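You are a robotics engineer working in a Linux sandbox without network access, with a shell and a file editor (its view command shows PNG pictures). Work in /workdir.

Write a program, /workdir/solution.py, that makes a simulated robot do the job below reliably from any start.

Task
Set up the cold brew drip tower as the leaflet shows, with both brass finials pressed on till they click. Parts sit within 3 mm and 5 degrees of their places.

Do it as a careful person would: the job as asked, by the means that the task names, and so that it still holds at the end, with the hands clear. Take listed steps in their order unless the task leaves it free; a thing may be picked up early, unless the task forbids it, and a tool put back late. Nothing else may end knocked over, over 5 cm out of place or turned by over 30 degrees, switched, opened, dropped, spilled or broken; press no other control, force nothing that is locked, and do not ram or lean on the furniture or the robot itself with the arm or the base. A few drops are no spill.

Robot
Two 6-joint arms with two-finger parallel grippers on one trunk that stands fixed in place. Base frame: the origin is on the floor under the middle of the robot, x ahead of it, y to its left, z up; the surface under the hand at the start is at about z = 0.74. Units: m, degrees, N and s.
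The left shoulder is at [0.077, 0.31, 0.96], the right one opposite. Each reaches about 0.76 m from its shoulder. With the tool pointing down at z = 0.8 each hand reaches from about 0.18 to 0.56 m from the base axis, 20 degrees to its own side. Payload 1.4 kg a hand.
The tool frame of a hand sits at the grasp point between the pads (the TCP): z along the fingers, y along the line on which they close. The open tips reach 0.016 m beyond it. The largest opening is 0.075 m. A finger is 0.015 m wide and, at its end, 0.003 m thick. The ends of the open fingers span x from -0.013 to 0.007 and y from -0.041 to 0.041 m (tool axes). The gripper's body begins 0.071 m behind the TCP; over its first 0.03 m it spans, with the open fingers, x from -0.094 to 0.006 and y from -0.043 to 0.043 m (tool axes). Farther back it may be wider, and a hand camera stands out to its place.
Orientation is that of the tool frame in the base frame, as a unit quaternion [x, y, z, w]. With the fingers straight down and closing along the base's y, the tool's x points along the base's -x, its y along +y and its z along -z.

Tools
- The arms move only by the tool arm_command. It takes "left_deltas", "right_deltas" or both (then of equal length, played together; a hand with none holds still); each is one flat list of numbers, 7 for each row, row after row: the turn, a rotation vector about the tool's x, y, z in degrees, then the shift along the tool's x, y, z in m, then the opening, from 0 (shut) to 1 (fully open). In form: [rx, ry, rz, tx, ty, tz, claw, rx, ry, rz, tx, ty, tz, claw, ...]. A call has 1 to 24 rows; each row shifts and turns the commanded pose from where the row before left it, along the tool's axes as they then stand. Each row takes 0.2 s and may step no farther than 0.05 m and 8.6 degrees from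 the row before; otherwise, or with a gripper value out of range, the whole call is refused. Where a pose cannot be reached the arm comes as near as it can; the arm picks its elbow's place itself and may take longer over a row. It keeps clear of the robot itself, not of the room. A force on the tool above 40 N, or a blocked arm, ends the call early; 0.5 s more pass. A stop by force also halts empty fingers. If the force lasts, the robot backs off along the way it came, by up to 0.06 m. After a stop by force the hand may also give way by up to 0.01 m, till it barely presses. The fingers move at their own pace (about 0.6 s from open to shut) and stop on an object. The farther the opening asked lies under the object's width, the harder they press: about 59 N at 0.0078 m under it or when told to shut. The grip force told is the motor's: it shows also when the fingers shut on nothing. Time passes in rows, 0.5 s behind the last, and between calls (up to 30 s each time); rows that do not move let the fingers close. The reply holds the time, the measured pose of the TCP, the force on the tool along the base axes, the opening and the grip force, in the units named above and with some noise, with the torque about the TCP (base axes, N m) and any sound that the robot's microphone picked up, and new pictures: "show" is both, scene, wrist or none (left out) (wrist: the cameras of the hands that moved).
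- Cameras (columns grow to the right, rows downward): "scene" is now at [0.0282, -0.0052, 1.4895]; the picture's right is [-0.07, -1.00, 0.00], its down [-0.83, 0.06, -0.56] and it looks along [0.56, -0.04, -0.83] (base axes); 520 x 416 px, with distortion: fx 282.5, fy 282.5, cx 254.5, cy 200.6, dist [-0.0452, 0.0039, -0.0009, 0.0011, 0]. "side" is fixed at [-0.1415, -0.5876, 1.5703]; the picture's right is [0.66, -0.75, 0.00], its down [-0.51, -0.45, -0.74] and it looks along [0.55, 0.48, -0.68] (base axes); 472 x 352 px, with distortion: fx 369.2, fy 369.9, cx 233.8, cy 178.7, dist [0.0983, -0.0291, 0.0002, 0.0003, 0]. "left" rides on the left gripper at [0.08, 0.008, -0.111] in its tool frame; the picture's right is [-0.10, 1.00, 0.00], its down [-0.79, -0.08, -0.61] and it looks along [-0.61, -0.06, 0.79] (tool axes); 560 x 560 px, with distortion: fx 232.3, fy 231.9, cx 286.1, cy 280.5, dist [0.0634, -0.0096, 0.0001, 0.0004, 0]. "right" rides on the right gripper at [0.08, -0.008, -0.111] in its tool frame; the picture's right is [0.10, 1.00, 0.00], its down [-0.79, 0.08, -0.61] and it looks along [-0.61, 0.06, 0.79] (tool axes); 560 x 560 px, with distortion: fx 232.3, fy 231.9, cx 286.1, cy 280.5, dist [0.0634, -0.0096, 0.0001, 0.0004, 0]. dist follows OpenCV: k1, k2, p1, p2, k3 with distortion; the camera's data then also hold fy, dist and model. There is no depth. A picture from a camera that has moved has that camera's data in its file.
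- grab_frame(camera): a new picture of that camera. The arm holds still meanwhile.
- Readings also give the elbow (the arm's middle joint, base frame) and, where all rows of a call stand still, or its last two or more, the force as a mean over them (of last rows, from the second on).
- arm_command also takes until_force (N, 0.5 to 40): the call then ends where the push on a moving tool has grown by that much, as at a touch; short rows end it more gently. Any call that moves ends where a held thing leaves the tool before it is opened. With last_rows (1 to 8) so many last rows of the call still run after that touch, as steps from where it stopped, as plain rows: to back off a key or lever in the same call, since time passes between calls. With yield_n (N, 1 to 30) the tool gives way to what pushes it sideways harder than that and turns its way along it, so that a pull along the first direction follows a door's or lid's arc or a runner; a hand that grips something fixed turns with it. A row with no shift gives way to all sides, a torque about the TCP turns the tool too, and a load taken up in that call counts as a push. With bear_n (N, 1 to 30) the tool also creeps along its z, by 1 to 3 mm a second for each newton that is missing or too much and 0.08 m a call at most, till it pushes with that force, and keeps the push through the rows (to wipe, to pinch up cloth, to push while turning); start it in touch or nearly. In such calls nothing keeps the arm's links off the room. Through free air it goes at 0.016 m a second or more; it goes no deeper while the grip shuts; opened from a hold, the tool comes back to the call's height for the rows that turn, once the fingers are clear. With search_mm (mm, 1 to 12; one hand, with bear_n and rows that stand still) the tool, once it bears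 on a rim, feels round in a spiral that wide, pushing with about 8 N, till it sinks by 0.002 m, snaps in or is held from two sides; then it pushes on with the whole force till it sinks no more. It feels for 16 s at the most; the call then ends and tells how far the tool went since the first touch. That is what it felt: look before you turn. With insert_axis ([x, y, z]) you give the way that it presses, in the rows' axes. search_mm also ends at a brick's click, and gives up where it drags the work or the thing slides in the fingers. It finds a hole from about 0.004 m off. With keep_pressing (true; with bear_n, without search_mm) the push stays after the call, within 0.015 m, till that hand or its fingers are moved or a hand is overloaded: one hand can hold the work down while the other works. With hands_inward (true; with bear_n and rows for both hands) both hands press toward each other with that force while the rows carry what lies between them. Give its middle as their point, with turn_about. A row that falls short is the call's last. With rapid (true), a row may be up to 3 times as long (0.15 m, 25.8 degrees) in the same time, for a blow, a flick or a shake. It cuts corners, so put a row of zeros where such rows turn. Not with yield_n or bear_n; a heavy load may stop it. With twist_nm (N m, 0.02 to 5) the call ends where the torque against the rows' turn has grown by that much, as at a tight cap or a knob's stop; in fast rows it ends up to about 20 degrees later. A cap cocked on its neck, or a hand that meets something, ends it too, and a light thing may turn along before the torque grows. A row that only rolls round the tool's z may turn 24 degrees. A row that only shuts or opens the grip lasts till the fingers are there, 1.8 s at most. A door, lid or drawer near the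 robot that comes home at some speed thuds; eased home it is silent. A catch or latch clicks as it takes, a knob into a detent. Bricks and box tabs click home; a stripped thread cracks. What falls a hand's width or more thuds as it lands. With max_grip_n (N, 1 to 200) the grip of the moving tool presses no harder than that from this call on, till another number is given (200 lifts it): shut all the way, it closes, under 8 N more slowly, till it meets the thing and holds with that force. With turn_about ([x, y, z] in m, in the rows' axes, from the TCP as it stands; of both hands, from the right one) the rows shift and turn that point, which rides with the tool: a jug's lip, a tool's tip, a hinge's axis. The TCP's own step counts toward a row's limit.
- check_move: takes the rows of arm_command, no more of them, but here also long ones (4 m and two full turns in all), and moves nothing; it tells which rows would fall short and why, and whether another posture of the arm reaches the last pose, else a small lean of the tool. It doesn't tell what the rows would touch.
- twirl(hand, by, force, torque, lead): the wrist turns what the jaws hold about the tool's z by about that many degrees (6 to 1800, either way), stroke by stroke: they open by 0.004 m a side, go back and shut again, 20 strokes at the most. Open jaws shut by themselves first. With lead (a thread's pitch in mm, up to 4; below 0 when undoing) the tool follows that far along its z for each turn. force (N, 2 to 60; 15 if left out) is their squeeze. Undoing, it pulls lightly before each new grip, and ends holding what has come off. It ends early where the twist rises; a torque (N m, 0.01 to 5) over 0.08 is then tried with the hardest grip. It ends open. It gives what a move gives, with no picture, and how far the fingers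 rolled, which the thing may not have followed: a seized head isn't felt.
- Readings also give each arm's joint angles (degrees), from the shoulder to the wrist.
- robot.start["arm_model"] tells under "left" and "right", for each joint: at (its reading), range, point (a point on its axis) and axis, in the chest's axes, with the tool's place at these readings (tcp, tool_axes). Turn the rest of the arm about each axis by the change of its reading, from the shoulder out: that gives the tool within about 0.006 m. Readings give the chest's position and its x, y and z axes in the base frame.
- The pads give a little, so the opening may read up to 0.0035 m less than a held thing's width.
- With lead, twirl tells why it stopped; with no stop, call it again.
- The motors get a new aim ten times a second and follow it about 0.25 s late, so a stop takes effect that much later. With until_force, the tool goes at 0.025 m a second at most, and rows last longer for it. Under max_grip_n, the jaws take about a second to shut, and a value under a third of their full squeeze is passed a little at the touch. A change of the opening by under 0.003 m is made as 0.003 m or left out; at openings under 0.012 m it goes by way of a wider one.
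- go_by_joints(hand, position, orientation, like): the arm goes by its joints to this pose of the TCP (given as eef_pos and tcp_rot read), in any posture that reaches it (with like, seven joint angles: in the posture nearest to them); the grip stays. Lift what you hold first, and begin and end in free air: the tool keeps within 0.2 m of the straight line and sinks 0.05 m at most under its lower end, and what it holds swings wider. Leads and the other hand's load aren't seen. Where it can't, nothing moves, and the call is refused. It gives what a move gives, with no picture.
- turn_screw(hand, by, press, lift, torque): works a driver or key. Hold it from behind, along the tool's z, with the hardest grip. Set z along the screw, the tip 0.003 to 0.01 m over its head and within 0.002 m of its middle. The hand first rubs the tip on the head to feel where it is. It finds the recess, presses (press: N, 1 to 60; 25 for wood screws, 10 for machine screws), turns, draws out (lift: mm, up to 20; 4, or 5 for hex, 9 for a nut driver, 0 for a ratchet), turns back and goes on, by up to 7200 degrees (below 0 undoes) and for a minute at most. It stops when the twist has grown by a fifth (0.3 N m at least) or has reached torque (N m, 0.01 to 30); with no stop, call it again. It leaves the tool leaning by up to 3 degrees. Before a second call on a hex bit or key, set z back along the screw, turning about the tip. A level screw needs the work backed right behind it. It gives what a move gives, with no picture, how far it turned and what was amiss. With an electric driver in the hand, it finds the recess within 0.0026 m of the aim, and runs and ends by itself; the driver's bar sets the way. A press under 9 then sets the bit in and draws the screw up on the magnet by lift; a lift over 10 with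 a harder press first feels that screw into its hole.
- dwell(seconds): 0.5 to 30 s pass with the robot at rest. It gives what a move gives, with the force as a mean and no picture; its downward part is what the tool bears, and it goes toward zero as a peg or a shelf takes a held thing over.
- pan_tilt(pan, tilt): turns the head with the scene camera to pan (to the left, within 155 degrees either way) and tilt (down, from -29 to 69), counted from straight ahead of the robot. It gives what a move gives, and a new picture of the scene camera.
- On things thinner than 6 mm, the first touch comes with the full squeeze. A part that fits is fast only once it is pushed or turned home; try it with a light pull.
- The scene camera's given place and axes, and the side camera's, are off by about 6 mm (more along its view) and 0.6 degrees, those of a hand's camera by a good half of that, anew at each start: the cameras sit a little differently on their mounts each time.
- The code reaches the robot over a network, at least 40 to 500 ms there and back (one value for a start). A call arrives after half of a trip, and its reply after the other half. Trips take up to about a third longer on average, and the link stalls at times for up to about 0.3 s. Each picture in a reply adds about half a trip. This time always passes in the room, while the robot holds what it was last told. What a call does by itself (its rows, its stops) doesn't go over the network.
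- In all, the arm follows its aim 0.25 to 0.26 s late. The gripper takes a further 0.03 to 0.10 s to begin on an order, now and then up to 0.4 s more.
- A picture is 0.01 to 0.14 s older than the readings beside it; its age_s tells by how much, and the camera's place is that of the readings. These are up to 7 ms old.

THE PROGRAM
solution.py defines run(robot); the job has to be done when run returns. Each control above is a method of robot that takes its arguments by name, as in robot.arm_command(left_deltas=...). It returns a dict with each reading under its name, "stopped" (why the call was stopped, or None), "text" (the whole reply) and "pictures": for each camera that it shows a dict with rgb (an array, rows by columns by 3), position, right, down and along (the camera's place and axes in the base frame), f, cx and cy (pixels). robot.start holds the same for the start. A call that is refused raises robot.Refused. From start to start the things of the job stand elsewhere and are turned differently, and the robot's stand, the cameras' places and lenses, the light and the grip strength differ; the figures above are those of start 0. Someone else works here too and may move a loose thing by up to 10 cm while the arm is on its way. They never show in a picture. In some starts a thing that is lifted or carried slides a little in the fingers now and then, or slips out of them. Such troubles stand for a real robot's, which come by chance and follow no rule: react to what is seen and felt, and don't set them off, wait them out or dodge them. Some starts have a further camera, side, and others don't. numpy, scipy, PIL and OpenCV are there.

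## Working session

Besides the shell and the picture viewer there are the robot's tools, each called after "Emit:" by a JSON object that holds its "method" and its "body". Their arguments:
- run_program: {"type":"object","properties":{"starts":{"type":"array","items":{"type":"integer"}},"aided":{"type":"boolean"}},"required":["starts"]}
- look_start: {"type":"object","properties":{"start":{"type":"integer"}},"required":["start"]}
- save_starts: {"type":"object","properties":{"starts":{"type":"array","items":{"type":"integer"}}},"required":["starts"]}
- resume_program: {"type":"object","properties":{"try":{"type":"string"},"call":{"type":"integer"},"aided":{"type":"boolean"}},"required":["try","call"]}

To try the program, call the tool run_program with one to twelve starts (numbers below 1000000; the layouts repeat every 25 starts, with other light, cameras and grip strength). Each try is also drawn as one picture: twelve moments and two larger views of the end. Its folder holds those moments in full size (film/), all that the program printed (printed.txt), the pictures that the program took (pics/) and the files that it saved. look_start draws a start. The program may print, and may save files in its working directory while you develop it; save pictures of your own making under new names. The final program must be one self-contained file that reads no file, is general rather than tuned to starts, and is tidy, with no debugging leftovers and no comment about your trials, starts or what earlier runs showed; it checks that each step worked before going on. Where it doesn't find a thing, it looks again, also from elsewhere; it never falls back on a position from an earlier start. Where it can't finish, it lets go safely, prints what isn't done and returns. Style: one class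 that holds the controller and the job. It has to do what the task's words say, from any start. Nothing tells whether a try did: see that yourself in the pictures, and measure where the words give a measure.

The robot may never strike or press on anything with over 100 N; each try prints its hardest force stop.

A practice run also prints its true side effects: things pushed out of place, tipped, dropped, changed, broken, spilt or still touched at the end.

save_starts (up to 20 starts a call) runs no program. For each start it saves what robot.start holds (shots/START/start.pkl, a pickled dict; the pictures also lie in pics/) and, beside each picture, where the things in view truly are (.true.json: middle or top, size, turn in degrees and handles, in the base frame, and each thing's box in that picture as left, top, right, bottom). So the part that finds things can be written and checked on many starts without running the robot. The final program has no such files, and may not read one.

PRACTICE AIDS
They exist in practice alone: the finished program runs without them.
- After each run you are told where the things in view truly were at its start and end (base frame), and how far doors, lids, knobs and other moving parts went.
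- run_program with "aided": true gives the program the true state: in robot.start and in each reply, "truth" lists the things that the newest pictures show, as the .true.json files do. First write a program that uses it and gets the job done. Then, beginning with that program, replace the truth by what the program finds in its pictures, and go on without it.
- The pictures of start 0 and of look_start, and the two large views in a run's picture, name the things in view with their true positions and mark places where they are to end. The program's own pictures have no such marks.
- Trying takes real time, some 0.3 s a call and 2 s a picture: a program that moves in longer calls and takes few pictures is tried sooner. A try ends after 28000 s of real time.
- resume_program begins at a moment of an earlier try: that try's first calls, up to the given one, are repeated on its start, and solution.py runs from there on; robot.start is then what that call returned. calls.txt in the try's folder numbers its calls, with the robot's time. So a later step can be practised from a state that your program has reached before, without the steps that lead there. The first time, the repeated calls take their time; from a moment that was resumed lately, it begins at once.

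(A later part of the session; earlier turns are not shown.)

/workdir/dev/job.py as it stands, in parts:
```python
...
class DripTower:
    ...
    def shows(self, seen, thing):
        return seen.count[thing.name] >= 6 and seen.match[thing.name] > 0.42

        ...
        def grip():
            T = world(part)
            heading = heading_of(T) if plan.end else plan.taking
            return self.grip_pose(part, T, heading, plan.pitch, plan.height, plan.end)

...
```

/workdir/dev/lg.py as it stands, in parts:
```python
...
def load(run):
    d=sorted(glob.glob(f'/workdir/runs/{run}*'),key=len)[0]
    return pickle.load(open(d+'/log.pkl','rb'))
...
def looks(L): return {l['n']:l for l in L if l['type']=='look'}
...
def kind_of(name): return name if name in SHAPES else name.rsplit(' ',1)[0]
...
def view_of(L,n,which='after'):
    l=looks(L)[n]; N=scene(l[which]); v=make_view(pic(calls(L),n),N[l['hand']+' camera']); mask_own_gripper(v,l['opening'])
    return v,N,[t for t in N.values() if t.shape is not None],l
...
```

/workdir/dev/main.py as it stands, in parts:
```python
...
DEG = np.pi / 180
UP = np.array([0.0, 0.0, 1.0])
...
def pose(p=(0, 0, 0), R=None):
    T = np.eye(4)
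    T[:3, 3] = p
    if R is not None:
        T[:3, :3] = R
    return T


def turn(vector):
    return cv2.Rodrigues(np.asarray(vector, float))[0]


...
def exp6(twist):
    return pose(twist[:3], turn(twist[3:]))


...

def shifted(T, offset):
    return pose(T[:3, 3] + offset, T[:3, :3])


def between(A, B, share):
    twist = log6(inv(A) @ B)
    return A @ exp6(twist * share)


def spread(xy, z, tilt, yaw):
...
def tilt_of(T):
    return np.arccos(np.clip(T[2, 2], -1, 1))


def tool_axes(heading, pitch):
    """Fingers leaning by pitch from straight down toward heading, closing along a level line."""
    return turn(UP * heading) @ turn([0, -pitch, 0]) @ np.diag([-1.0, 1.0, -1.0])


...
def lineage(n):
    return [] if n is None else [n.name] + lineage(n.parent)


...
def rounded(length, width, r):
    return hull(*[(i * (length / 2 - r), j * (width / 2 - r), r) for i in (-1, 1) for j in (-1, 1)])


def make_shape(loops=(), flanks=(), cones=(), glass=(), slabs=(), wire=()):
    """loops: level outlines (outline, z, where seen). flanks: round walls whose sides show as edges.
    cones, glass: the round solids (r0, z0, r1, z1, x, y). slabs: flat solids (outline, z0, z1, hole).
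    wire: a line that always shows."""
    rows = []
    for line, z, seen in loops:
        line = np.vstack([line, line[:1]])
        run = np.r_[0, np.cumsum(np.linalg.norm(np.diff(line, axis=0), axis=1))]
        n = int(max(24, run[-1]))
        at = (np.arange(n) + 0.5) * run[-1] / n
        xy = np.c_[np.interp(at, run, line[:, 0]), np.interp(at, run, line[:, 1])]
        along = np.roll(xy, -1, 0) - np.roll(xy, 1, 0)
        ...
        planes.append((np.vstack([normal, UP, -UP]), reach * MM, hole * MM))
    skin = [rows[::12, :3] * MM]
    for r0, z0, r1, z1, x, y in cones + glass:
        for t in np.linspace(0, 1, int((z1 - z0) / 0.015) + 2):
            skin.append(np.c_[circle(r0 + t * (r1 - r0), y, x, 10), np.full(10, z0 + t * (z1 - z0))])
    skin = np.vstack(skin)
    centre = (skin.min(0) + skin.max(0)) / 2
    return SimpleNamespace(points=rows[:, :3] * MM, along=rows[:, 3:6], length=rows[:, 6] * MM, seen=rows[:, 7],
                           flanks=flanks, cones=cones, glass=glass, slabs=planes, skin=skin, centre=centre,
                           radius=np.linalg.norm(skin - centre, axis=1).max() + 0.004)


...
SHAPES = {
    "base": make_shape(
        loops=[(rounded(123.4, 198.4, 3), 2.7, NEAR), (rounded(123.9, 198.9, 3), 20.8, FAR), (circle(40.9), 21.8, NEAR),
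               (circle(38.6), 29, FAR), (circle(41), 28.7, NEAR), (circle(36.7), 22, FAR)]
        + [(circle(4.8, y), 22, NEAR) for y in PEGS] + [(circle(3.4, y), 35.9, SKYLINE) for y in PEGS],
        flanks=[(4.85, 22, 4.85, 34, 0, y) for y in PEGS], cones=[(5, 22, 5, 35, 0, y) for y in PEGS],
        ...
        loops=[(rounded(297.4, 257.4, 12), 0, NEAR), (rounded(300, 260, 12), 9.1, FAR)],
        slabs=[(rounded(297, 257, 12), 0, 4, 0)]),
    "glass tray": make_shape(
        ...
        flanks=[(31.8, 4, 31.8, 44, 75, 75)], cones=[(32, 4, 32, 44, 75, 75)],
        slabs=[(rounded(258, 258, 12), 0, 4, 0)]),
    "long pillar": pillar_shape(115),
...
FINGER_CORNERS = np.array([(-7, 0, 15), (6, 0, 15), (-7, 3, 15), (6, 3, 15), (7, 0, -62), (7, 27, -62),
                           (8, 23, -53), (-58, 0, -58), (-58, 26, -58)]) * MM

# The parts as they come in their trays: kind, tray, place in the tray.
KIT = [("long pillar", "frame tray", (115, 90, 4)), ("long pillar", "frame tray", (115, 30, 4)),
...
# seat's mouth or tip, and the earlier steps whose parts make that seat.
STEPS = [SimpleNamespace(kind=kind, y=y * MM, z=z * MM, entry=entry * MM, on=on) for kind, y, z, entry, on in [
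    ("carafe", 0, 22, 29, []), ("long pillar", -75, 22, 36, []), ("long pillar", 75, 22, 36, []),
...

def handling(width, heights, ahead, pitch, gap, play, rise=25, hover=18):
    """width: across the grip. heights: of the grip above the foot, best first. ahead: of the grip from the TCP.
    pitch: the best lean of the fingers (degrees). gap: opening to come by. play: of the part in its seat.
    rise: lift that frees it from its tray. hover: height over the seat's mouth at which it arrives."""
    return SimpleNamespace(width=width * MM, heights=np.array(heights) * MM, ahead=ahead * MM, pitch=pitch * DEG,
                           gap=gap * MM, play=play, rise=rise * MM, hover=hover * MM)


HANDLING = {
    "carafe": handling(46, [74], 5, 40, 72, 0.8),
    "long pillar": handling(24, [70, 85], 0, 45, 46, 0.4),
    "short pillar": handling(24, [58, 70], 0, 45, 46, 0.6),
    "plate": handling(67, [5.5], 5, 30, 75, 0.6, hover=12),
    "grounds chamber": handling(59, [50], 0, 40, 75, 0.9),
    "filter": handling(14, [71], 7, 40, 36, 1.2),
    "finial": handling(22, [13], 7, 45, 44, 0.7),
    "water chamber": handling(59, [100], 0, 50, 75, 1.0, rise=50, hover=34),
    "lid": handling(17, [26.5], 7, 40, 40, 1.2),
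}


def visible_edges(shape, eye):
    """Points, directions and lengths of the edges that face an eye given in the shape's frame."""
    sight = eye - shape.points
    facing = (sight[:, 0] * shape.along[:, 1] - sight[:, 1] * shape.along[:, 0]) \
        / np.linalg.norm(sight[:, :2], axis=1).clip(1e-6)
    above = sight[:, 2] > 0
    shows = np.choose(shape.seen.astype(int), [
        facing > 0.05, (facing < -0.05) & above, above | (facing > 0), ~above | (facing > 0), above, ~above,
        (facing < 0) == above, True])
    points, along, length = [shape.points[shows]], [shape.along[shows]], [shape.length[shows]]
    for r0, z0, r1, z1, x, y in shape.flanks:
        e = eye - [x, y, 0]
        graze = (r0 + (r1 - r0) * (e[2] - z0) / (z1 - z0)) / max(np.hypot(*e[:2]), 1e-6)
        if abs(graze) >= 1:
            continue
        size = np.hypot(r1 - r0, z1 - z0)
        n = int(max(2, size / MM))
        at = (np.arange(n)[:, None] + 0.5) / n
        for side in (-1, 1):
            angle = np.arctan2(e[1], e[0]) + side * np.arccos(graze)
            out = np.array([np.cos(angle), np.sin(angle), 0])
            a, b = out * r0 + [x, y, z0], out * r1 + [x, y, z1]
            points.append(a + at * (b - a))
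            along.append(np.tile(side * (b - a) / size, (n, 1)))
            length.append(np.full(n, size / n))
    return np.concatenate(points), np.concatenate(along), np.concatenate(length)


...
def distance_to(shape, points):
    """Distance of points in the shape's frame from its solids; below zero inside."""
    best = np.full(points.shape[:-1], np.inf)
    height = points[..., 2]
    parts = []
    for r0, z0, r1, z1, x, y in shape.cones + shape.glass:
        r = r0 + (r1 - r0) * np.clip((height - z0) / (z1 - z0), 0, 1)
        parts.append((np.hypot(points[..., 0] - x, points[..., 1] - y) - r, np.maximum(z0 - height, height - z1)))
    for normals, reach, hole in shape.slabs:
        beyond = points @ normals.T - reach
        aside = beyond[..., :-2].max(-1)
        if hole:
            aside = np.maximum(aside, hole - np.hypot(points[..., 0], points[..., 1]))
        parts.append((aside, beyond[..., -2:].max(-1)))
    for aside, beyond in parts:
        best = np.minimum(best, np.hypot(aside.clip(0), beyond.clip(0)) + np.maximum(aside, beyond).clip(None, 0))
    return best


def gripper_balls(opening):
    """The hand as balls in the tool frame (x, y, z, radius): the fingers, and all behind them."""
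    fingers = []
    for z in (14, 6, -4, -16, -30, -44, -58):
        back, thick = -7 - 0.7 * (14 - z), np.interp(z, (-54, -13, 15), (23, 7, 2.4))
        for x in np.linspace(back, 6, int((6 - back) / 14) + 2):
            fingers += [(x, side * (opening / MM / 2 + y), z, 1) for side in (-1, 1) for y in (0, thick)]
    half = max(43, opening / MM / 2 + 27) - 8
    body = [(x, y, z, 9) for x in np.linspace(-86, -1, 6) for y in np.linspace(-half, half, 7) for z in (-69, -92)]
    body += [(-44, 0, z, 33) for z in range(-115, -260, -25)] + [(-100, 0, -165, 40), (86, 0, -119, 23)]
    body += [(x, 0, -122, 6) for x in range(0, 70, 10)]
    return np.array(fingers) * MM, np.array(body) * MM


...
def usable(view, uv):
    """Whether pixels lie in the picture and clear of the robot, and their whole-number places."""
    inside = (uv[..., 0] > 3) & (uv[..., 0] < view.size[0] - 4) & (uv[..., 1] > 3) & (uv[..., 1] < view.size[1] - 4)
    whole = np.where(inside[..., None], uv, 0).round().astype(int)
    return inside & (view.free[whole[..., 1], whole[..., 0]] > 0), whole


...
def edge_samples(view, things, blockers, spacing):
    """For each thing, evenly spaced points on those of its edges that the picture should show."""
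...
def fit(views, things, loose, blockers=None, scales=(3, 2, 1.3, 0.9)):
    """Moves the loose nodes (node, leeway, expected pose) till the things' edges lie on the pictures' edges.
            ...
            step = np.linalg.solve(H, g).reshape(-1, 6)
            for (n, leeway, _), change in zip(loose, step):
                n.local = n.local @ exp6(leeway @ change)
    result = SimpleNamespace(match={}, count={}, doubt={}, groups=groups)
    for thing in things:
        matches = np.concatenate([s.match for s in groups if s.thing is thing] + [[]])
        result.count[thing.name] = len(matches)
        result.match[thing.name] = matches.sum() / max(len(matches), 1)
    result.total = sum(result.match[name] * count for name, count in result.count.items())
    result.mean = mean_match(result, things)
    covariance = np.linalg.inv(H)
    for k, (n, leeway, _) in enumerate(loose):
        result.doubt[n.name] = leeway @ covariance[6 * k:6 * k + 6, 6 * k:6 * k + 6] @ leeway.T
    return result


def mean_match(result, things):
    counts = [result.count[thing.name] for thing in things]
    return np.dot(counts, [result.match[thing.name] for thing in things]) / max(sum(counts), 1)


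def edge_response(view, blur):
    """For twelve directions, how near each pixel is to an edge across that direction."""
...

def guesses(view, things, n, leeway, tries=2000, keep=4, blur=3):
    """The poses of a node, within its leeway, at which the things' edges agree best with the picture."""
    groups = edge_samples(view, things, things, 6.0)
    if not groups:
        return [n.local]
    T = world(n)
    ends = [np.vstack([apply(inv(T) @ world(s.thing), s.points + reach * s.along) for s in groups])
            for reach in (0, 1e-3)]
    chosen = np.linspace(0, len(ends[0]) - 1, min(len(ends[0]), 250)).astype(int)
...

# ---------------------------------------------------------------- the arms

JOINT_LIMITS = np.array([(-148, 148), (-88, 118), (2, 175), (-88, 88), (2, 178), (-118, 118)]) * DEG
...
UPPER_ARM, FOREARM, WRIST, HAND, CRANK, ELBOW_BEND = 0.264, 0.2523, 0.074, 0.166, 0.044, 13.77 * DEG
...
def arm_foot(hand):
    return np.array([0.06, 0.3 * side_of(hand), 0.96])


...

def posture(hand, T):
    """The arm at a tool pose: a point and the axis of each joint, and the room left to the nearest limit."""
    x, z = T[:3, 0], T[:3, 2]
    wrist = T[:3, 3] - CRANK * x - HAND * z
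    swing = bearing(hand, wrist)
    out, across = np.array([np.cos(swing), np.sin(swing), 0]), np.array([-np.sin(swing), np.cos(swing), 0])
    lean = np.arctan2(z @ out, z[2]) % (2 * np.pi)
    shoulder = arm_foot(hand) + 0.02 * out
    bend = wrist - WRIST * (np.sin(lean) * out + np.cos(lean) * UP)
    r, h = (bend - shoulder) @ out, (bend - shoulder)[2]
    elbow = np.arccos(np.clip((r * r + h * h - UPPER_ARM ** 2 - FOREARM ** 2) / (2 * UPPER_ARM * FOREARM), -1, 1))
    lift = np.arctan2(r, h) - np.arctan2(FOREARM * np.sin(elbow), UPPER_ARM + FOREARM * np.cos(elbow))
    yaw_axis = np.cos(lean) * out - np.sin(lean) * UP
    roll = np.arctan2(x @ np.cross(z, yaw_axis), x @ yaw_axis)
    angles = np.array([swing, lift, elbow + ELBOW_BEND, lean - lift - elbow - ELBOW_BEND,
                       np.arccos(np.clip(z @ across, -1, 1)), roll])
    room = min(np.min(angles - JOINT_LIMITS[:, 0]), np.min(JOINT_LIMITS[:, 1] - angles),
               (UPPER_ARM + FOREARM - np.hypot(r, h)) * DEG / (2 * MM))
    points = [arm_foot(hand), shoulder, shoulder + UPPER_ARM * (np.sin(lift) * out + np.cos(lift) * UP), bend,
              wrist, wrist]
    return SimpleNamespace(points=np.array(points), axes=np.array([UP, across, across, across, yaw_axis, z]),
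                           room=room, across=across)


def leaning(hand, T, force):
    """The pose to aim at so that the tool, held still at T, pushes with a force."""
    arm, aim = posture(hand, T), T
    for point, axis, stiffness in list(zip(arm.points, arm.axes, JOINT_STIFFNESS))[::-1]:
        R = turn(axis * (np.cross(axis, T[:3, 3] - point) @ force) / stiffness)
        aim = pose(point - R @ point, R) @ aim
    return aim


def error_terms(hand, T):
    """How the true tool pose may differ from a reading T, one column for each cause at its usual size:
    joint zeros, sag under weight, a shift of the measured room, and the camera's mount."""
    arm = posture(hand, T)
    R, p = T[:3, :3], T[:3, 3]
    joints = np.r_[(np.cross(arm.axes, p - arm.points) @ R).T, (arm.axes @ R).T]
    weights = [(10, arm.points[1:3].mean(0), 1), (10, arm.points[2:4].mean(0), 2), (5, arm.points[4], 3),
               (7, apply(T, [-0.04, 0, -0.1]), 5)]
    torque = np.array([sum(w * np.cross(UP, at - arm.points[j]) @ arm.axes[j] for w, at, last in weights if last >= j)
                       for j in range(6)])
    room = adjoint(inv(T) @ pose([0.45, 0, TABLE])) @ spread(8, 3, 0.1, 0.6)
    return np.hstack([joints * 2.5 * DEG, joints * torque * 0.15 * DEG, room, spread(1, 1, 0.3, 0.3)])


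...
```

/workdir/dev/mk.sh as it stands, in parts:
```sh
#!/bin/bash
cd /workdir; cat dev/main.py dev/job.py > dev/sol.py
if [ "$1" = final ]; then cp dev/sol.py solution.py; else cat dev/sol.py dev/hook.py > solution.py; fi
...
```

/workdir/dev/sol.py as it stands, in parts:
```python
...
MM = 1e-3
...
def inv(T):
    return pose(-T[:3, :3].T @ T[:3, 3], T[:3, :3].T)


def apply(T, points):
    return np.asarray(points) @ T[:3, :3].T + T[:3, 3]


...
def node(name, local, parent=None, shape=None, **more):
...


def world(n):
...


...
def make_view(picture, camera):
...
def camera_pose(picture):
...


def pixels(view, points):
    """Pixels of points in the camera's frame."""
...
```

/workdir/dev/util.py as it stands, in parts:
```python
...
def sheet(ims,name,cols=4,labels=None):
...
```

Emit:
{"method": "run_program", "body": {"starts": [41], "aided": true}}

```text
start 41: the program ran to its end; ended at 5 s after 98 calls; force stops 0; side effects: none; picture: runs/017_start41/film.png
truly, at the start (base frame, m): drip tower base middle [0.408, -0.123, 0.758], turned -87.0 degrees; long pillar middle [0.513, 0.223, 0.812], turned -89.0 degrees; long pillar middle [0.513, 0.163, 0.812], turned -89.0 degrees; holder plate middle [0.304, 0.131, 0.761], turned -89.0 degrees; short pillar middle [0.514, 0.103, 0.8], turned -89.0 degrees; short pillar middle [0.515, 0.043, 0.8], turned -89.0 degrees; holder plate middle [0.419, 0.132, 0.761], turned -89.0 degrees; small carafe middle [0.478, -0.426, 0.786], turned -87.0 degrees; grounds chamber middle [0.376, -0.307, 0.774], turned -87.0 degrees; stem filter middle [0.381, -0.391, 0.783], turned -87.0 degrees; water chamber middle [0.471, -0.306, 0.803], turned -87.0 degrees; chamber lid middle [0.386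, -0.474, 0.76], turned -87.0 degrees; brass finial middle [0.303, -0.351, 0.758], turned -87.0 degrees; brass finial middle [0.308, -0.431, 0.758], turned -87.0 degrees; tower glass tray middle [0.401, -0.385, 0.762], turned -87.0 degrees; tower frame tray middle [0.399, 0.132, 0.748], turned -89.0 degrees
truly, at the end (base frame, m): drip tower base middle [0.408, -0.123, 0.758], turned -87.0 degrees; long pillar middle [0.513, 0.223, 0.812], turned -89.0 degrees; long pillar middle [0.513, 0.163, 0.812], turned -89.0 degrees; holder plate middle [0.304, 0.131, 0.761], turned -89.0 degrees; short pillar middle [0.514, 0.103, 0.8], turned -89.0 degrees; short pillar middle [0.515, 0.043, 0.8], turned -89.0 degrees; holder plate middle [0.419, 0.132, 0.761], turned -89.0 degrees; small carafe middle [0.478, -0.426, 0.786], turned -87.0 degrees; grounds chamber middle [0.376, -0.307, 0.774], turned -87.0 degrees; stem filter middle [0.381, -0.391, 0.783], turned -87.0 degrees; water chamber middle [0.471, -0.306, 0.803], turned -87.0 degrees; chamber lid middle [0.386, -0.474, 0.76], turned -87.0 degrees; brass finial middle [0.303, -0.351, 0.758], turned -87.0 degrees; brass finial middle [0.308, -0.431, 0.758], turned -87.0 degrees; tower glass tray middle [0.401, -0.385, 0.762], turned -87.0 degrees; tower frame tray middle [0.399, 0.132, 0.748], turned -89.0 degrees
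0.16 10 0 0.76 x 0.2788 ball [173. 160. 862.] wrist [293. 160. 931.]
0.16 20 0 0.76 x 0.3027 ball [181. 160. 842.] wrist [287. 160. 931.]
0.16 30 0 0.76 x 0.3153 ball [181. 160. 820.] wrist [270. 160. 926.]
0.16 40 0 0.76 x 0.3223 ball [180. 160. 796.] wrist [249. 160. 915.]
0.16 55 0 0.78 x 0.3252 ball [178. 160. 778.] wrist [214. 160. 911.]
0.16 70 0 0.82 x 0.3209 ball [180. 160. 780.] wrist [180. 160. 918.]
0.3 40 0 0.76 x 0.3223 ball [180. 300. 796.] wrist [249. 300. 915.]
0.0 30 -30 0.76 x 0.2942 ball [178.  67. 820.] wrist [255.  22. 926.]
0.5 40 20 0.76 x 0.2014 ball [ 68. 451. 796.] wrist [133. 475. 915.]
0.58 40 20 0.76 x 0.2014 ball [ 68. 531. 796.] wrist [133. 555. 915.]
0.16 -20 0 0.76 x 0.2014 ball [161. 160. 901.] wrist [300. 160. 901.]
0.16 0 90 0.76 x 0.2014 ball [201.  74. 879.] wrist [201. 204. 926.]
0.3 40 0 0.86 x 0.2872 ball [145. 300. 896.] wrist [ 214.  300. 1015.]
0.3 60 0 0.9 x 0.2928 ball [147. 300. 885.] wrist [ 171.  300. 1021.]
```

```bash
cd /workdir; python3 - <<'E'
import sys; sys.path.insert(0,'dev')
from lg import *
L=load('015_start27'); ims=[]
for n in (99,315):
    v,N,things,l=view_of(L,n)
    # orthorectify the tray at rail top height
    T=world(N['frame tray']); g=np.mgrid[160:-160:-0.5,140:-140:-0.5]
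    for z in (16,):
        P=apply(T,np.stack([g[0],g[1],np.full(g[0].shape,z)],-1)*MM); uv=pixels(v,apply(inv(world(v.camera)),P))
        im=cv2.remap(v.image.astype(np.uint8),uv.astype(np.float32),None,cv2.INTER_CUBIC)
        for k in range(-150,151,50):
            cv2.line(im,(0,(160-k)*2),(12,(160-k)*2),(255,0,0)); cv2.putText(im,str(k),(14,(160-k)*2+4),0,.4,(255,0,0))
            cv2.line(im,((140-k)*2,628),((140-k)*2,640),(255,0,0)); cv2.putText(im,str(k),((140-k)*2-8,624),0,.4,(255,0,0))
        ims.append(im)
sheet(ims,'a.png',2)
E
```

```text
(no output)
```

View /workdir/v/a.png

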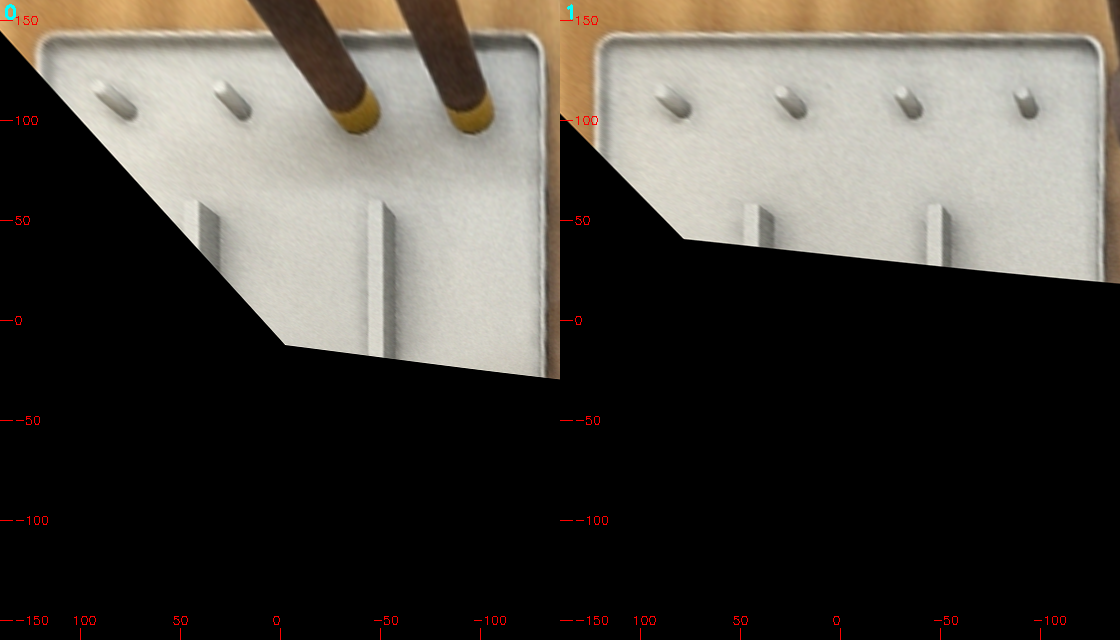

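```bash
cd /workdir; python3 - <<'E'
import sys; sys.path.insert(0,'dev')
from lg import *
import json
ims=[];labs=[]
for i in range(25):
    st=pickle.load(open(f'shots/{i}/start.pkl','rb')); p=st['pictures']['scene']
    v=make_view(p,node('h',camera_pose(p)))
    g=np.mgrid[900:150:-4,800:-800:-4]
    P=np.stack([g[0],g[1],np.full(g[0].shape,740)],-1)*MM; uv=pixels(v,apply(inv(world(v.camera)),P))
    im=cv2.remap(v.image.astype(np.uint8),uv.astype(np.float32),None,cv2.INTER_LINEAR)
    for y in (600,-600): cv2.line(im,((800-y)//4,0),((800-y)//4,187),(255,0,0))
    ims.append(im); labs.append(i)
sheet(ims,'a.png',4,labs)
E
```

```text
(no output)
```

View /workdir/v/a.png

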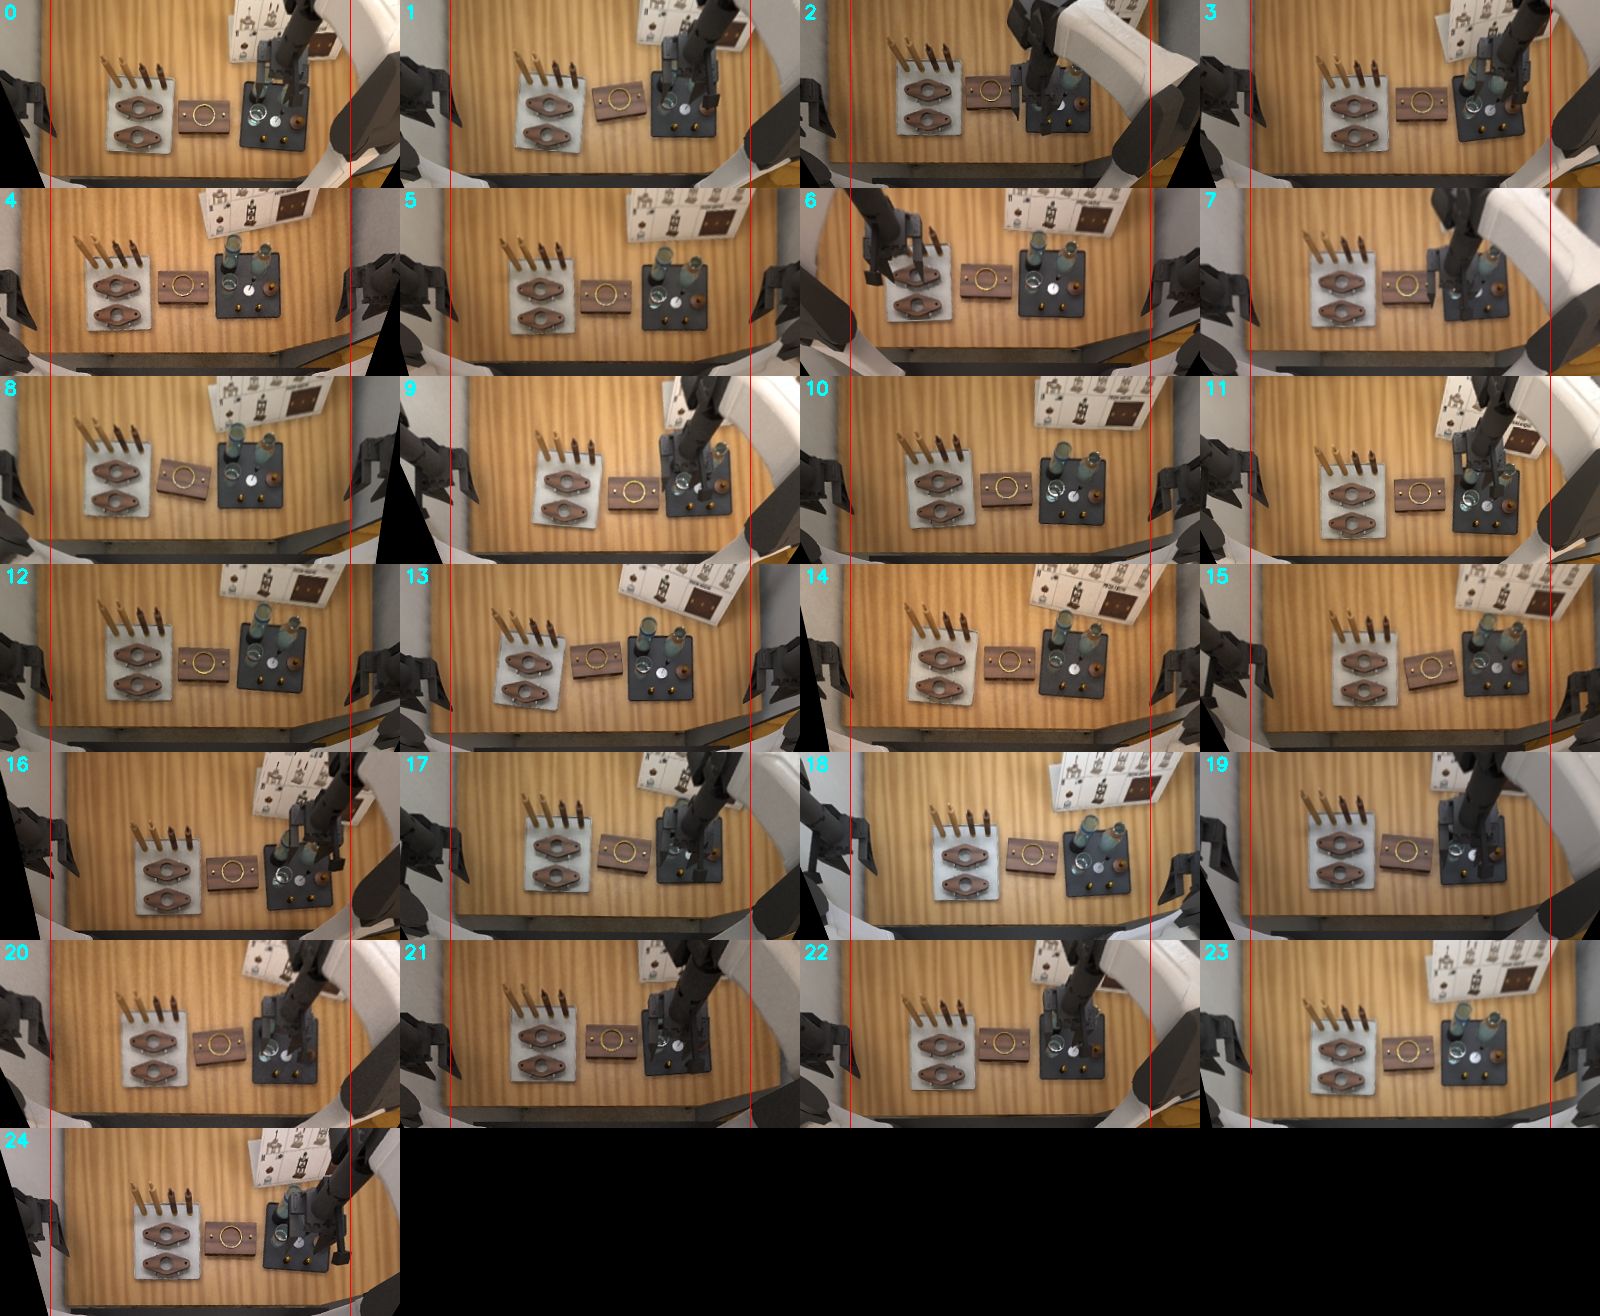

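```bash
cd /workdir; python3 - <<'E'
import sys; sys.path.insert(0,'dev')
from lg import *
import collections
D=collections.defaultdict(list)
for r in ('27','29','33','38','41'):
    L=load('015_start'+r)
    for n,l in looks(L).items():
        for k,c in l['count'].items():
            if c>=25: D[kind_of(k),l['after'][k][0] in('base',)].append((l['match'][k],c,r,n))
for k,v in sorted(D.items()):
    m=np.array([x[0] for x in v]); big=np.array([x[0] for x in v if x[1]>=60] or [1])
    print(k,len(m),np.round(np.percentile(m,[0,1,5,50])*100),np.round(np.percentile(big,[0,1,5,50])*100),[(round(a,2),b,c,d) for a,b,c,d in sorted(v)[:1]])
E
```

```text
('base', False) 518 [17. 25. 55. 81.] [49. 57. 63. 81.] [(np.float64(0.17), 26, '27', 228)]
('carafe', False) 48 [54. 54. 56. 66.] [54. 54. 56. 66.] [(np.float64(0.54), 160, '33', 22)]
('carafe', True) 443 [36. 60. 68. 79.] [36. 62. 68. 79.] [(np.float64(0.36), 68, '27', 359)]
('filter', False) 173 [46. 68. 72. 81.] [71. 72. 73. 83.] [(np.float64(0.46), 29, '41', 19)]
('filter', True) 163 [35. 74. 81. 90.] [35. 39. 53. 82.] [(np.float64(0.35), 65, '41', 200)]
('finial', False) 158 [35. 48. 57. 76.] [54. 54. 57. 72.] [(np.float64(0.35), 29, '33', 124)]
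('finial', True) 143 [56. 58. 65. 78.] [72. 72. 72. 75.] [(np.float64(0.56), 26, '27', 469)]
('frame tray', False) 562 [43. 48. 54. 79.] [43. 48. 54. 75.] [(np.float64(0.43), 126, '27', 136)]
('glass tray', False) 379 [47. 64. 80. 91.] [47. 64. 80. 91.] [(np.float64(0.47), 240, '33', 319)]
('grounds chamber', False) 163 [52. 54. 56. 69.] [53. 55. 57. 69.] [(np.float64(0.52), 53, '29', 117)]
('grounds chamber', True) 333 [45. 54. 63. 75.] [54. 63. 66. 76.] [(np.float64(0.45), 39, '27', 444)]
('lid', False) 169 [43. 44. 52. 71.] [43. 44. 54. 72.] [(np.float64(0.43), 88, '33', 275)]
('lid', True) 4 [77. 77. 77. 77.] [77. 77. 77. 77.] [(np.float64(0.77), 92, '27', 478)]
('long pillar', False) 175 [50. 53. 66. 83.] [50. 61. 69. 82.] [(np.float64(0.5), 157, '29', 52)]
('long pillar', True) 740 [22. 59. 64. 73.] [22. 62. 67. 74.] [(np.float64(0.22), 65, '27', 359)]
('plate', False) 361 [31. 52. 62. 80.] [45. 54. 66. 80.] [(np.float64(0.31), 58, '41', 155)]
('plate', True) 540 [47. 52. 65. 79.] [50. 52. 66. 79.] [(np.float64(0.47), 34, '29', 249)]
('short pillar', False) 524 [68. 74. 79. 90.] [78. 82. 83. 91.] [(np.float64(0.68), 25, '33', 183)]
('short pillar', True) 288 [45. 58. 75. 84.] [70. 74. 76. 84.] [(np.float64(0.45), 26, '33', 361)]
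('water chamber', False) 378 [40. 48. 59. 73.] [48. 53. 63. 74.] [(np.float64(0.4), 26, '41', 35)]
('water chamber', True) 26 [65. 65. 65. 70.] [65. 65. 65. 70.] [(np.float64(0.65), 207, '27', 467)]
```

```bash
cd /workdir; cp dev/main.py dev/main_015.py; cp dev/job.py dev/job_015.py; python3 - <<'E'
s=open('dev/main.py').read()
def rep(a,b,cnt=1):
    global s
    assert s.count(a)>=1,a
    s=s.replace(a,b,cnt)
def between(a,b,new):
    global s
    i=s.index(a); j=s.index(b,i); s=s[:i]+new+s[j:]

rep('''def shifted(T, offset):
    return pose(T[:3, 3] + offset, T[:3, :3])
''','''def shifted(T, offset):
    T = T.copy()
    T[..., :3, 3] += offset
    return T


def spun(angle):
    return pose(R=turn(UP * angle))
''')
rep('''def tool_axes(''','''def askew(A, B):
    """The angle between the z axes of two poses."""
    return tilt_of(inv(A) @ B)


def tool_axes(''')
rep('''def make_shape(loops=(), flanks=(), cones=(), glass=(), slabs=(), wire=()):''','''def rim(length, width):
    return [(0, side * (width / 2 - 2), length, 4, 10) for side in (-1, 1)] \\
        + [(side * (length / 2 - 2), 0, 4, width, 10) for side in (-1, 1)]


def make_shape(loops=(), flanks=(), cones=(), glass=(), slabs=(), bars=(), wire=()):''')
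rep('''    wire: a line that always shows."""''','''    bars: low ribs that hide nothing (x, y, length, width, height). wire: a line that always shows."""''')
rep('''flanks=flanks, cones=cones, glass=glass, slabs=planes, skin=skin, centre=centre,
                           radius=''','''flanks=flanks, cones=cones, glass=glass, slabs=planes, bars=np.array(bars) * MM, skin=skin,
                           centre=centre, radius=''')
rep('''        slabs=[(rounded(297, 257, 12), 0, 4, 0)]),''','''        slabs=[(rounded(297, 257, 12), 0, 4, 0)],
        bars=rim(300, 260) + [(x, y, 80, 8, 16) for x in (-95, 20) for y in (-46, 46)]
        + [(115, y, 9, 9, 17) for y in (-90, -30, 30, 90)]),''')
rep('''        slabs=[(rounded(258, 258, 12), 0, 4, 0)]),''','''        slabs=[(rounded(258, 258, 12), 0, 4, 0)], bars=rim(260, 260)),''')
rep('''    for aside, beyond in parts:''','''    for x, y, length, width, top in shape.bars:
        parts.append((np.maximum(abs(points[..., 0] - x) - length / 2, abs(points[..., 1] - y) - width / 2),
                      height - top))
    for aside, beyond in parts:''')
rep('''def gripper_balls(opening):''','''def stances(kind):
    """The poses in which a part can rest on a level surface, upright first. A lying one has its foot toward -x."""
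    shape, found = SHAPES[kind], [np.eye(4)]
    if kind == "plate":
        return found
    profile = np.c_[np.hypot(*shape.skin[:, :2].T), shape.skin[:, 2]] / MM
    outline = cv2.convexHull(np.vstack([profile, profile * [-1, 1]]).astype(np.float32))
    corners = cv2.approxPolyDP(outline, 1.5, True)[:, 0] * MM
    for a, b in zip(corners, np.roll(corners, -1, 0)):
        length = np.linalg.norm(b - a)
        along = (b - a) / length
        out = along[::-1] * [1, -1]
        balance = (shape.centre[::2] - a) @ along
        if out[0] > -0.1 and out[1] > -0.5 and length > 0.016 and -0.004 < balance < length + 0.004:
            found.append(pose(UP * (out @ a), turn([0, np.arctan2(out[0], -out[1]), 0])))
    return found


def resting(kind, stance, spot, heading):
    """A part in a stance with its middle over a spot."""
    T = spun(heading) @ stance
    return shifted(T, spot - apply(T, SHAPES[kind].centre) * [1, 1, 0])


def gripper_balls(opening):''')
rep('''(-100, 0, -165, 40), (86, 0, -119, 23)]''','''(-100, 0, -165, 40), CAMERA_BALL]''')
rep('''(8, 23, -53), (-58, 0, -58), (-58, 26, -58)]) * MM
''','''(8, 23, -53), (-58, 0, -58), (-58, 26, -58)]) * MM
CAMERA_BALL = (86, 0, -119, 23)
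''')

between('def handling(','def visible_edges','''def handling(width, heights, ahead, pitch, gap, play, rise=25, hover=18):
    """width: across the grip. heights: of the grip above the foot, best first. ahead: of the grip from the TCP,
    best first. pitch: the best lean of the fingers (degrees). gap: opening to come by. play: of the part in its
    seat. rise: lift that frees it from its tray. hover: height over the seat's mouth at which it arrives."""
    return SimpleNamespace(width=width * MM, heights=np.array(heights) * MM, ahead=np.array(ahead) * MM,
                           pitch=pitch * DEG, gap=gap * MM, play=play, rise=rise * MM, hover=hover * MM)


HANDLING = {
    "carafe": handling(46, [74], [5], 40, 72, 0.8),
    "long pillar": handling(24, [70, 85, 100, 50], [0, 8], 45, 46, 0.4),
    "short pillar": handling(24, [58, 70, 80, 40], [0, 8], 45, 46, 0.6),
    "plate": handling(67, [5.5], [5, 12], 30, 75, 0.6, hover=12),
    "grounds chamber": handling(59, [50], [0], 40, 75, 0.9),
    "filter": handling(14, [71], [7, 11], 40, 36, 1.2),
    "finial": handling(22, [13], [7, 10], 45, 44, 0.7),
    "water chamber": handling(59, [100, 80], [0], 50, 75, 1.0, rise=50, hover=34),
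    "lid": handling(17, [26.5], [7, 11], 40, 40, 1.2),
}


def grips(kind):
    """The ways to hold a part, best first: the tool's pose in the part's frame, the point between the pads, and
    a cost. A plate is taken between its big hole and one end; a steep finger would wedge in the hole."""
    how, found = HANDLING[kind], []
    plate = kind == "plate"
    pitches = np.arange(0, 38, 2.5) if plate else np.r_[0:91:5, 100:180:10, -170:0:10]
    for pitch in pitches * DEG:
        R = tool_axes(0, pitch)
        lean = abs(pitch - how.pitch) / DEG
        for first, height in enumerate(how.heights):
            for second, ahead in enumerate(how.ahead):
                for aside in (-0.0585, 0.0585) if plate else (0,):
                    point = np.array([0, aside, height])
                    cost = min(lean ** 2 / 100, 6 + lean / 10) + 0.4 * first ** 2 + 0.3 * first + 3 * second \\
                        + 3 * (plate and pitch > 36 * DEG)
                    found.append(SimpleNamespace(pose=pose(point - ahead * R[:, 2], R), point=point, pitch=pitch,
                                                 cost=cost))
    return sorted(found, key=lambda grip: grip.cost)


def waiting(kind, grip):
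    """Where the open hand waits before it goes down to a grip."""
    return shifted(grip, 0.03 * UP if kind == "plate" else 0.015 * UP - 0.035 * grip[..., :3, 2])


''')

between('def guesses(','# ---------------------------------------------------------------- the arms','''def guesses(views, things, n, leeway, tries=2000, keep=4, blur=3):
    """The poses of a node, within its leeway, at which the things' edges agree best with the pictures, each with
    its score."""
    T, sights = world(n), []
    for view in views:
        groups = edge_samples(view, things, things, 6.0)
        if groups:
            ends = np.stack([np.vstack([apply(inv(T) @ world(s.thing), s.points + reach * s.along) for s in groups])
                             for reach in (0, 1e-3)])
            chosen = np.linspace(0, ends.shape[1] - 1, min(ends.shape[1], 250)).astype(int)
            sights.append((view, ends[:, None, chosen], inv(world(view.camera)) @ T))
    if not sights:
        return [(0.0, n.local)]

    def agreement(draws):
        twist = draws @ leeway.T
        R, shift = Rotation.from_rotvec(twist[:, 3:]).as_matrix(), twist[:, None, :3]
        score = -0.002 * (draws ** 2).sum(1)
        for view, ends, to_camera in sights:
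            moved = (ends - shift) @ R if n.name in lineage(view.camera) else ends @ R.transpose(0, 2, 1) + shift
            uv, beside = pixels(view, apply(to_camera, moved))
            way = beside - uv
            bins = np.round(np.arctan2(way[..., 0], -way[..., 1]) * 12 / np.pi).astype(int) % 12
            good, whole = usable(view, uv)
            response = edge_response(view, blur)[bins, whole[..., 1], whole[..., 0]]
            score += np.where(good, response, 0.15).mean(1) / len(views)
        return score

    random = np.random.default_rng(0)
    used = np.abs(leeway).sum(0) > 1e-6
    draws = random.normal(size=(tries, 6)) * used
    draws[0] = 0
    scores = np.concatenate([agreement(part) for part in np.array_split(draws, tries // 1000 + 1)])
    for shrink in (0.25, 0.1, 0.04):
        best = draws[np.argsort(-scores)[:30]]
        draws = np.vstack([best, np.repeat(best, 15, 0) + random.normal(size=(450, 6)) * used * shrink])
        scores = agreement(draws)
    distinct = []
    for k in np.argsort(-scores)[:150]:
        if all(np.linalg.norm(draws[k] - draws[other]) > 0.3 for other in distinct):
            distinct.append(k)
    return [(scores[k], n.local @ exp6(leeway @ draws[k])) for k in distinct[:keep]]


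def locate(views, things, n, leeway, blockers=None, **search):
    """Puts a node at the pose that fits best of all within its leeway."""
    expected, best = n.local, None
    for _, guess in guesses(views, things, n, leeway, **search):
        n.local = guess
        result = fit(views, things, [(n, 2 * leeway, expected)], blockers, scales=(2.5, 1.5, 0.9))
        if best is None or result.worth > best.worth:
            best, best.local = result, n.local
    n.local = best.local
    return best


''')
rep('''    result.total = sum(result.match[name] * count for name, count in result.count.items())
    result.mean = mean_match(result, things)
''','''    result.mean, count = mean_match(result, things), sum(result.count.values())
    result.worth = result.mean * count / (count + 20)
''')
between('def posture(','def leaning','''def distance_to_stand(points):
    """Distance from the platform and the two posts that carry the arms."""
    x, y, z = np.moveaxis(points, -1, 0)
    return np.minimum(np.hypot((x - 0.158).clip(0), (z - 0.853).clip(0)),
                      np.hypot((np.hypot(x - 0.06, abs(y) - 0.3) - 0.062).clip(0), (z - 1.0).clip(0)))


def posture(hand, T):
    """The arm at one or many tool poses: a point and the axis of each joint, how far the wrist is twisted, and
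    the room left to the nearest limit."""
    def dot(a, b):
        return np.sum(a * b, -1, keepdims=True)

    x, z, tcp = T[..., :3, 0], T[..., :3, 2], T[..., :3, 3]
    wrist = tcp - CRANK * x - HAND * z
    out = (wrist - arm_foot(hand)) * [1, 1, 0]
    out /= np.sqrt(dot(out, out))
    across = np.cross(UP, out)
    lean = np.arctan2(dot(z, out), dot(z, UP)) % (2 * np.pi)
    shoulder = arm_foot(hand) + 0.02 * out
    bend = wrist - WRIST * (np.sin(lean) * out + np.cos(lean) * UP)
    r, h = dot(bend - shoulder, out), dot(bend - shoulder, UP)
    elbow = np.arccos(np.clip((r * r + h * h - UPPER_ARM ** 2 - FOREARM ** 2) / (2 * UPPER_ARM * FOREARM), -1, 1))
    lift = np.arctan2(r, h) - np.arctan2(FOREARM * np.sin(elbow), UPPER_ARM + FOREARM * np.cos(elbow))
    yaw_axis = np.cos(lean) * out - np.sin(lean) * UP
    yaw = np.arccos(np.clip(dot(z, across), -1, 1))
    roll = np.arctan2(dot(x, np.cross(z, yaw_axis)), dot(x, yaw_axis))
    angles = np.concatenate([np.arctan2(out[..., 1:2], out[..., :1]), lift, elbow + ELBOW_BEND,
                             lean - lift - elbow - ELBOW_BEND, yaw, roll], -1)
    camera = distance_to_stand(tcp + (CAMERA_BALL[0] * x + CAMERA_BALL[2] * z) * MM) - CAMERA_BALL[3] * MM
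    room = np.concatenate([angles - JOINT_LIMITS[:, 0], JOINT_LIMITS[:, 1] - angles, camera[..., None] * DEG / MM,
                           (UPPER_ARM + FOREARM - np.hypot(r, h)) * DEG / (2 * MM)], -1).min(-1)
    points = [arm_foot(hand), shoulder, shoulder + UPPER_ARM * (np.sin(lift) * out + np.cos(lift) * UP), bend,
              wrist, wrist]
    return SimpleNamespace(points=points, axes=[UP, across, across, across, yaw_axis, z], room=room, across=across,
                           twist=np.hypot(yaw - np.pi / 2, roll)[..., 0])


''')
rep('''    joints = np.r_[(np.cross(arm.axes, p - arm.points) @ R).T, (arm.axes @ R).T]
    weights = [(10, arm.points[1:3].mean(0), 1), (10, arm.points[2:4].mean(0), 2), (5, arm.points[4], 3),
               (7, apply(T, [-0.04, 0, -0.1]), 5)]
    torque = np.array([sum(w * np.cross(UP, at - arm.points[j]) @ arm.axes[j] for w, at, last in weights if last >= j)
                       for j in range(6)])''','''    points, axes = np.array(arm.points), np.array(arm.axes)
    joints = np.r_[(np.cross(axes, p - points) @ R).T, (axes @ R).T]
    weights = [(10, points[1:3].mean(0), 1), (10, points[2:4].mean(0), 2), (5, points[4], 3),
               (7, apply(T, [-0.04, 0, -0.1]), 5)]
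    torque = np.array([sum(w * np.cross(UP, at - points[j]) @ axes[j] for w, at, last in weights if last >= j)
                       for j in range(6)])''')
rep('''STEPS = [SimpleNamespace(kind=kind, y=y * MM, z=z * MM, entry=entry * MM, on=on) for kind, y, z, entry, on in [''','''STEPS = [SimpleNamespace(kind=kind, y=y * MM, z=z * MM, depth=(entry - z) * MM, on=on) for kind, y, z, entry, on in [''')
open('dev/main.py','w').write(s)
E
python3 - <<'E'
import sys; sys.path.insert(0,'/workdir/dev')
from main import *
for k in HANDLING: print(k,len(grips(k)),[(round(tilt_of(T)/DEG),round(T[2,3]/MM)) for T in stances(k)],np.round(SHAPES[k].centre/MM))
E
```

```text
carafe 44 [(0, 0), (90, 36), (107, 47), (180, 85)] [ 0. -0. 43.]
long pillar 352 [(0, 0), (90, 12)] [ 0. -0. 68.]
short pillar 352 [(0, 0), (90, 12)] [ 0. -0. 56.]
plate 64 [(0, 0)] [0. 0. 5.]
grounds chamber 44 [(0, 0), (180, 60), (81, 25), (90, 29)] [ 0. -0. 30.]
filter 88 [(0, 0), (100, 21)] [ 0. -0. 40.]
finial 88 [(0, 0), (90, 11)] [ 0. -0. 14.]
water chamber 88 [(0, 0), (180, 115), (90, 29)] [-0. -0. 58.]
lid 88 [(0, 0), (139, 29)] [ 0. -0. 16.]
```

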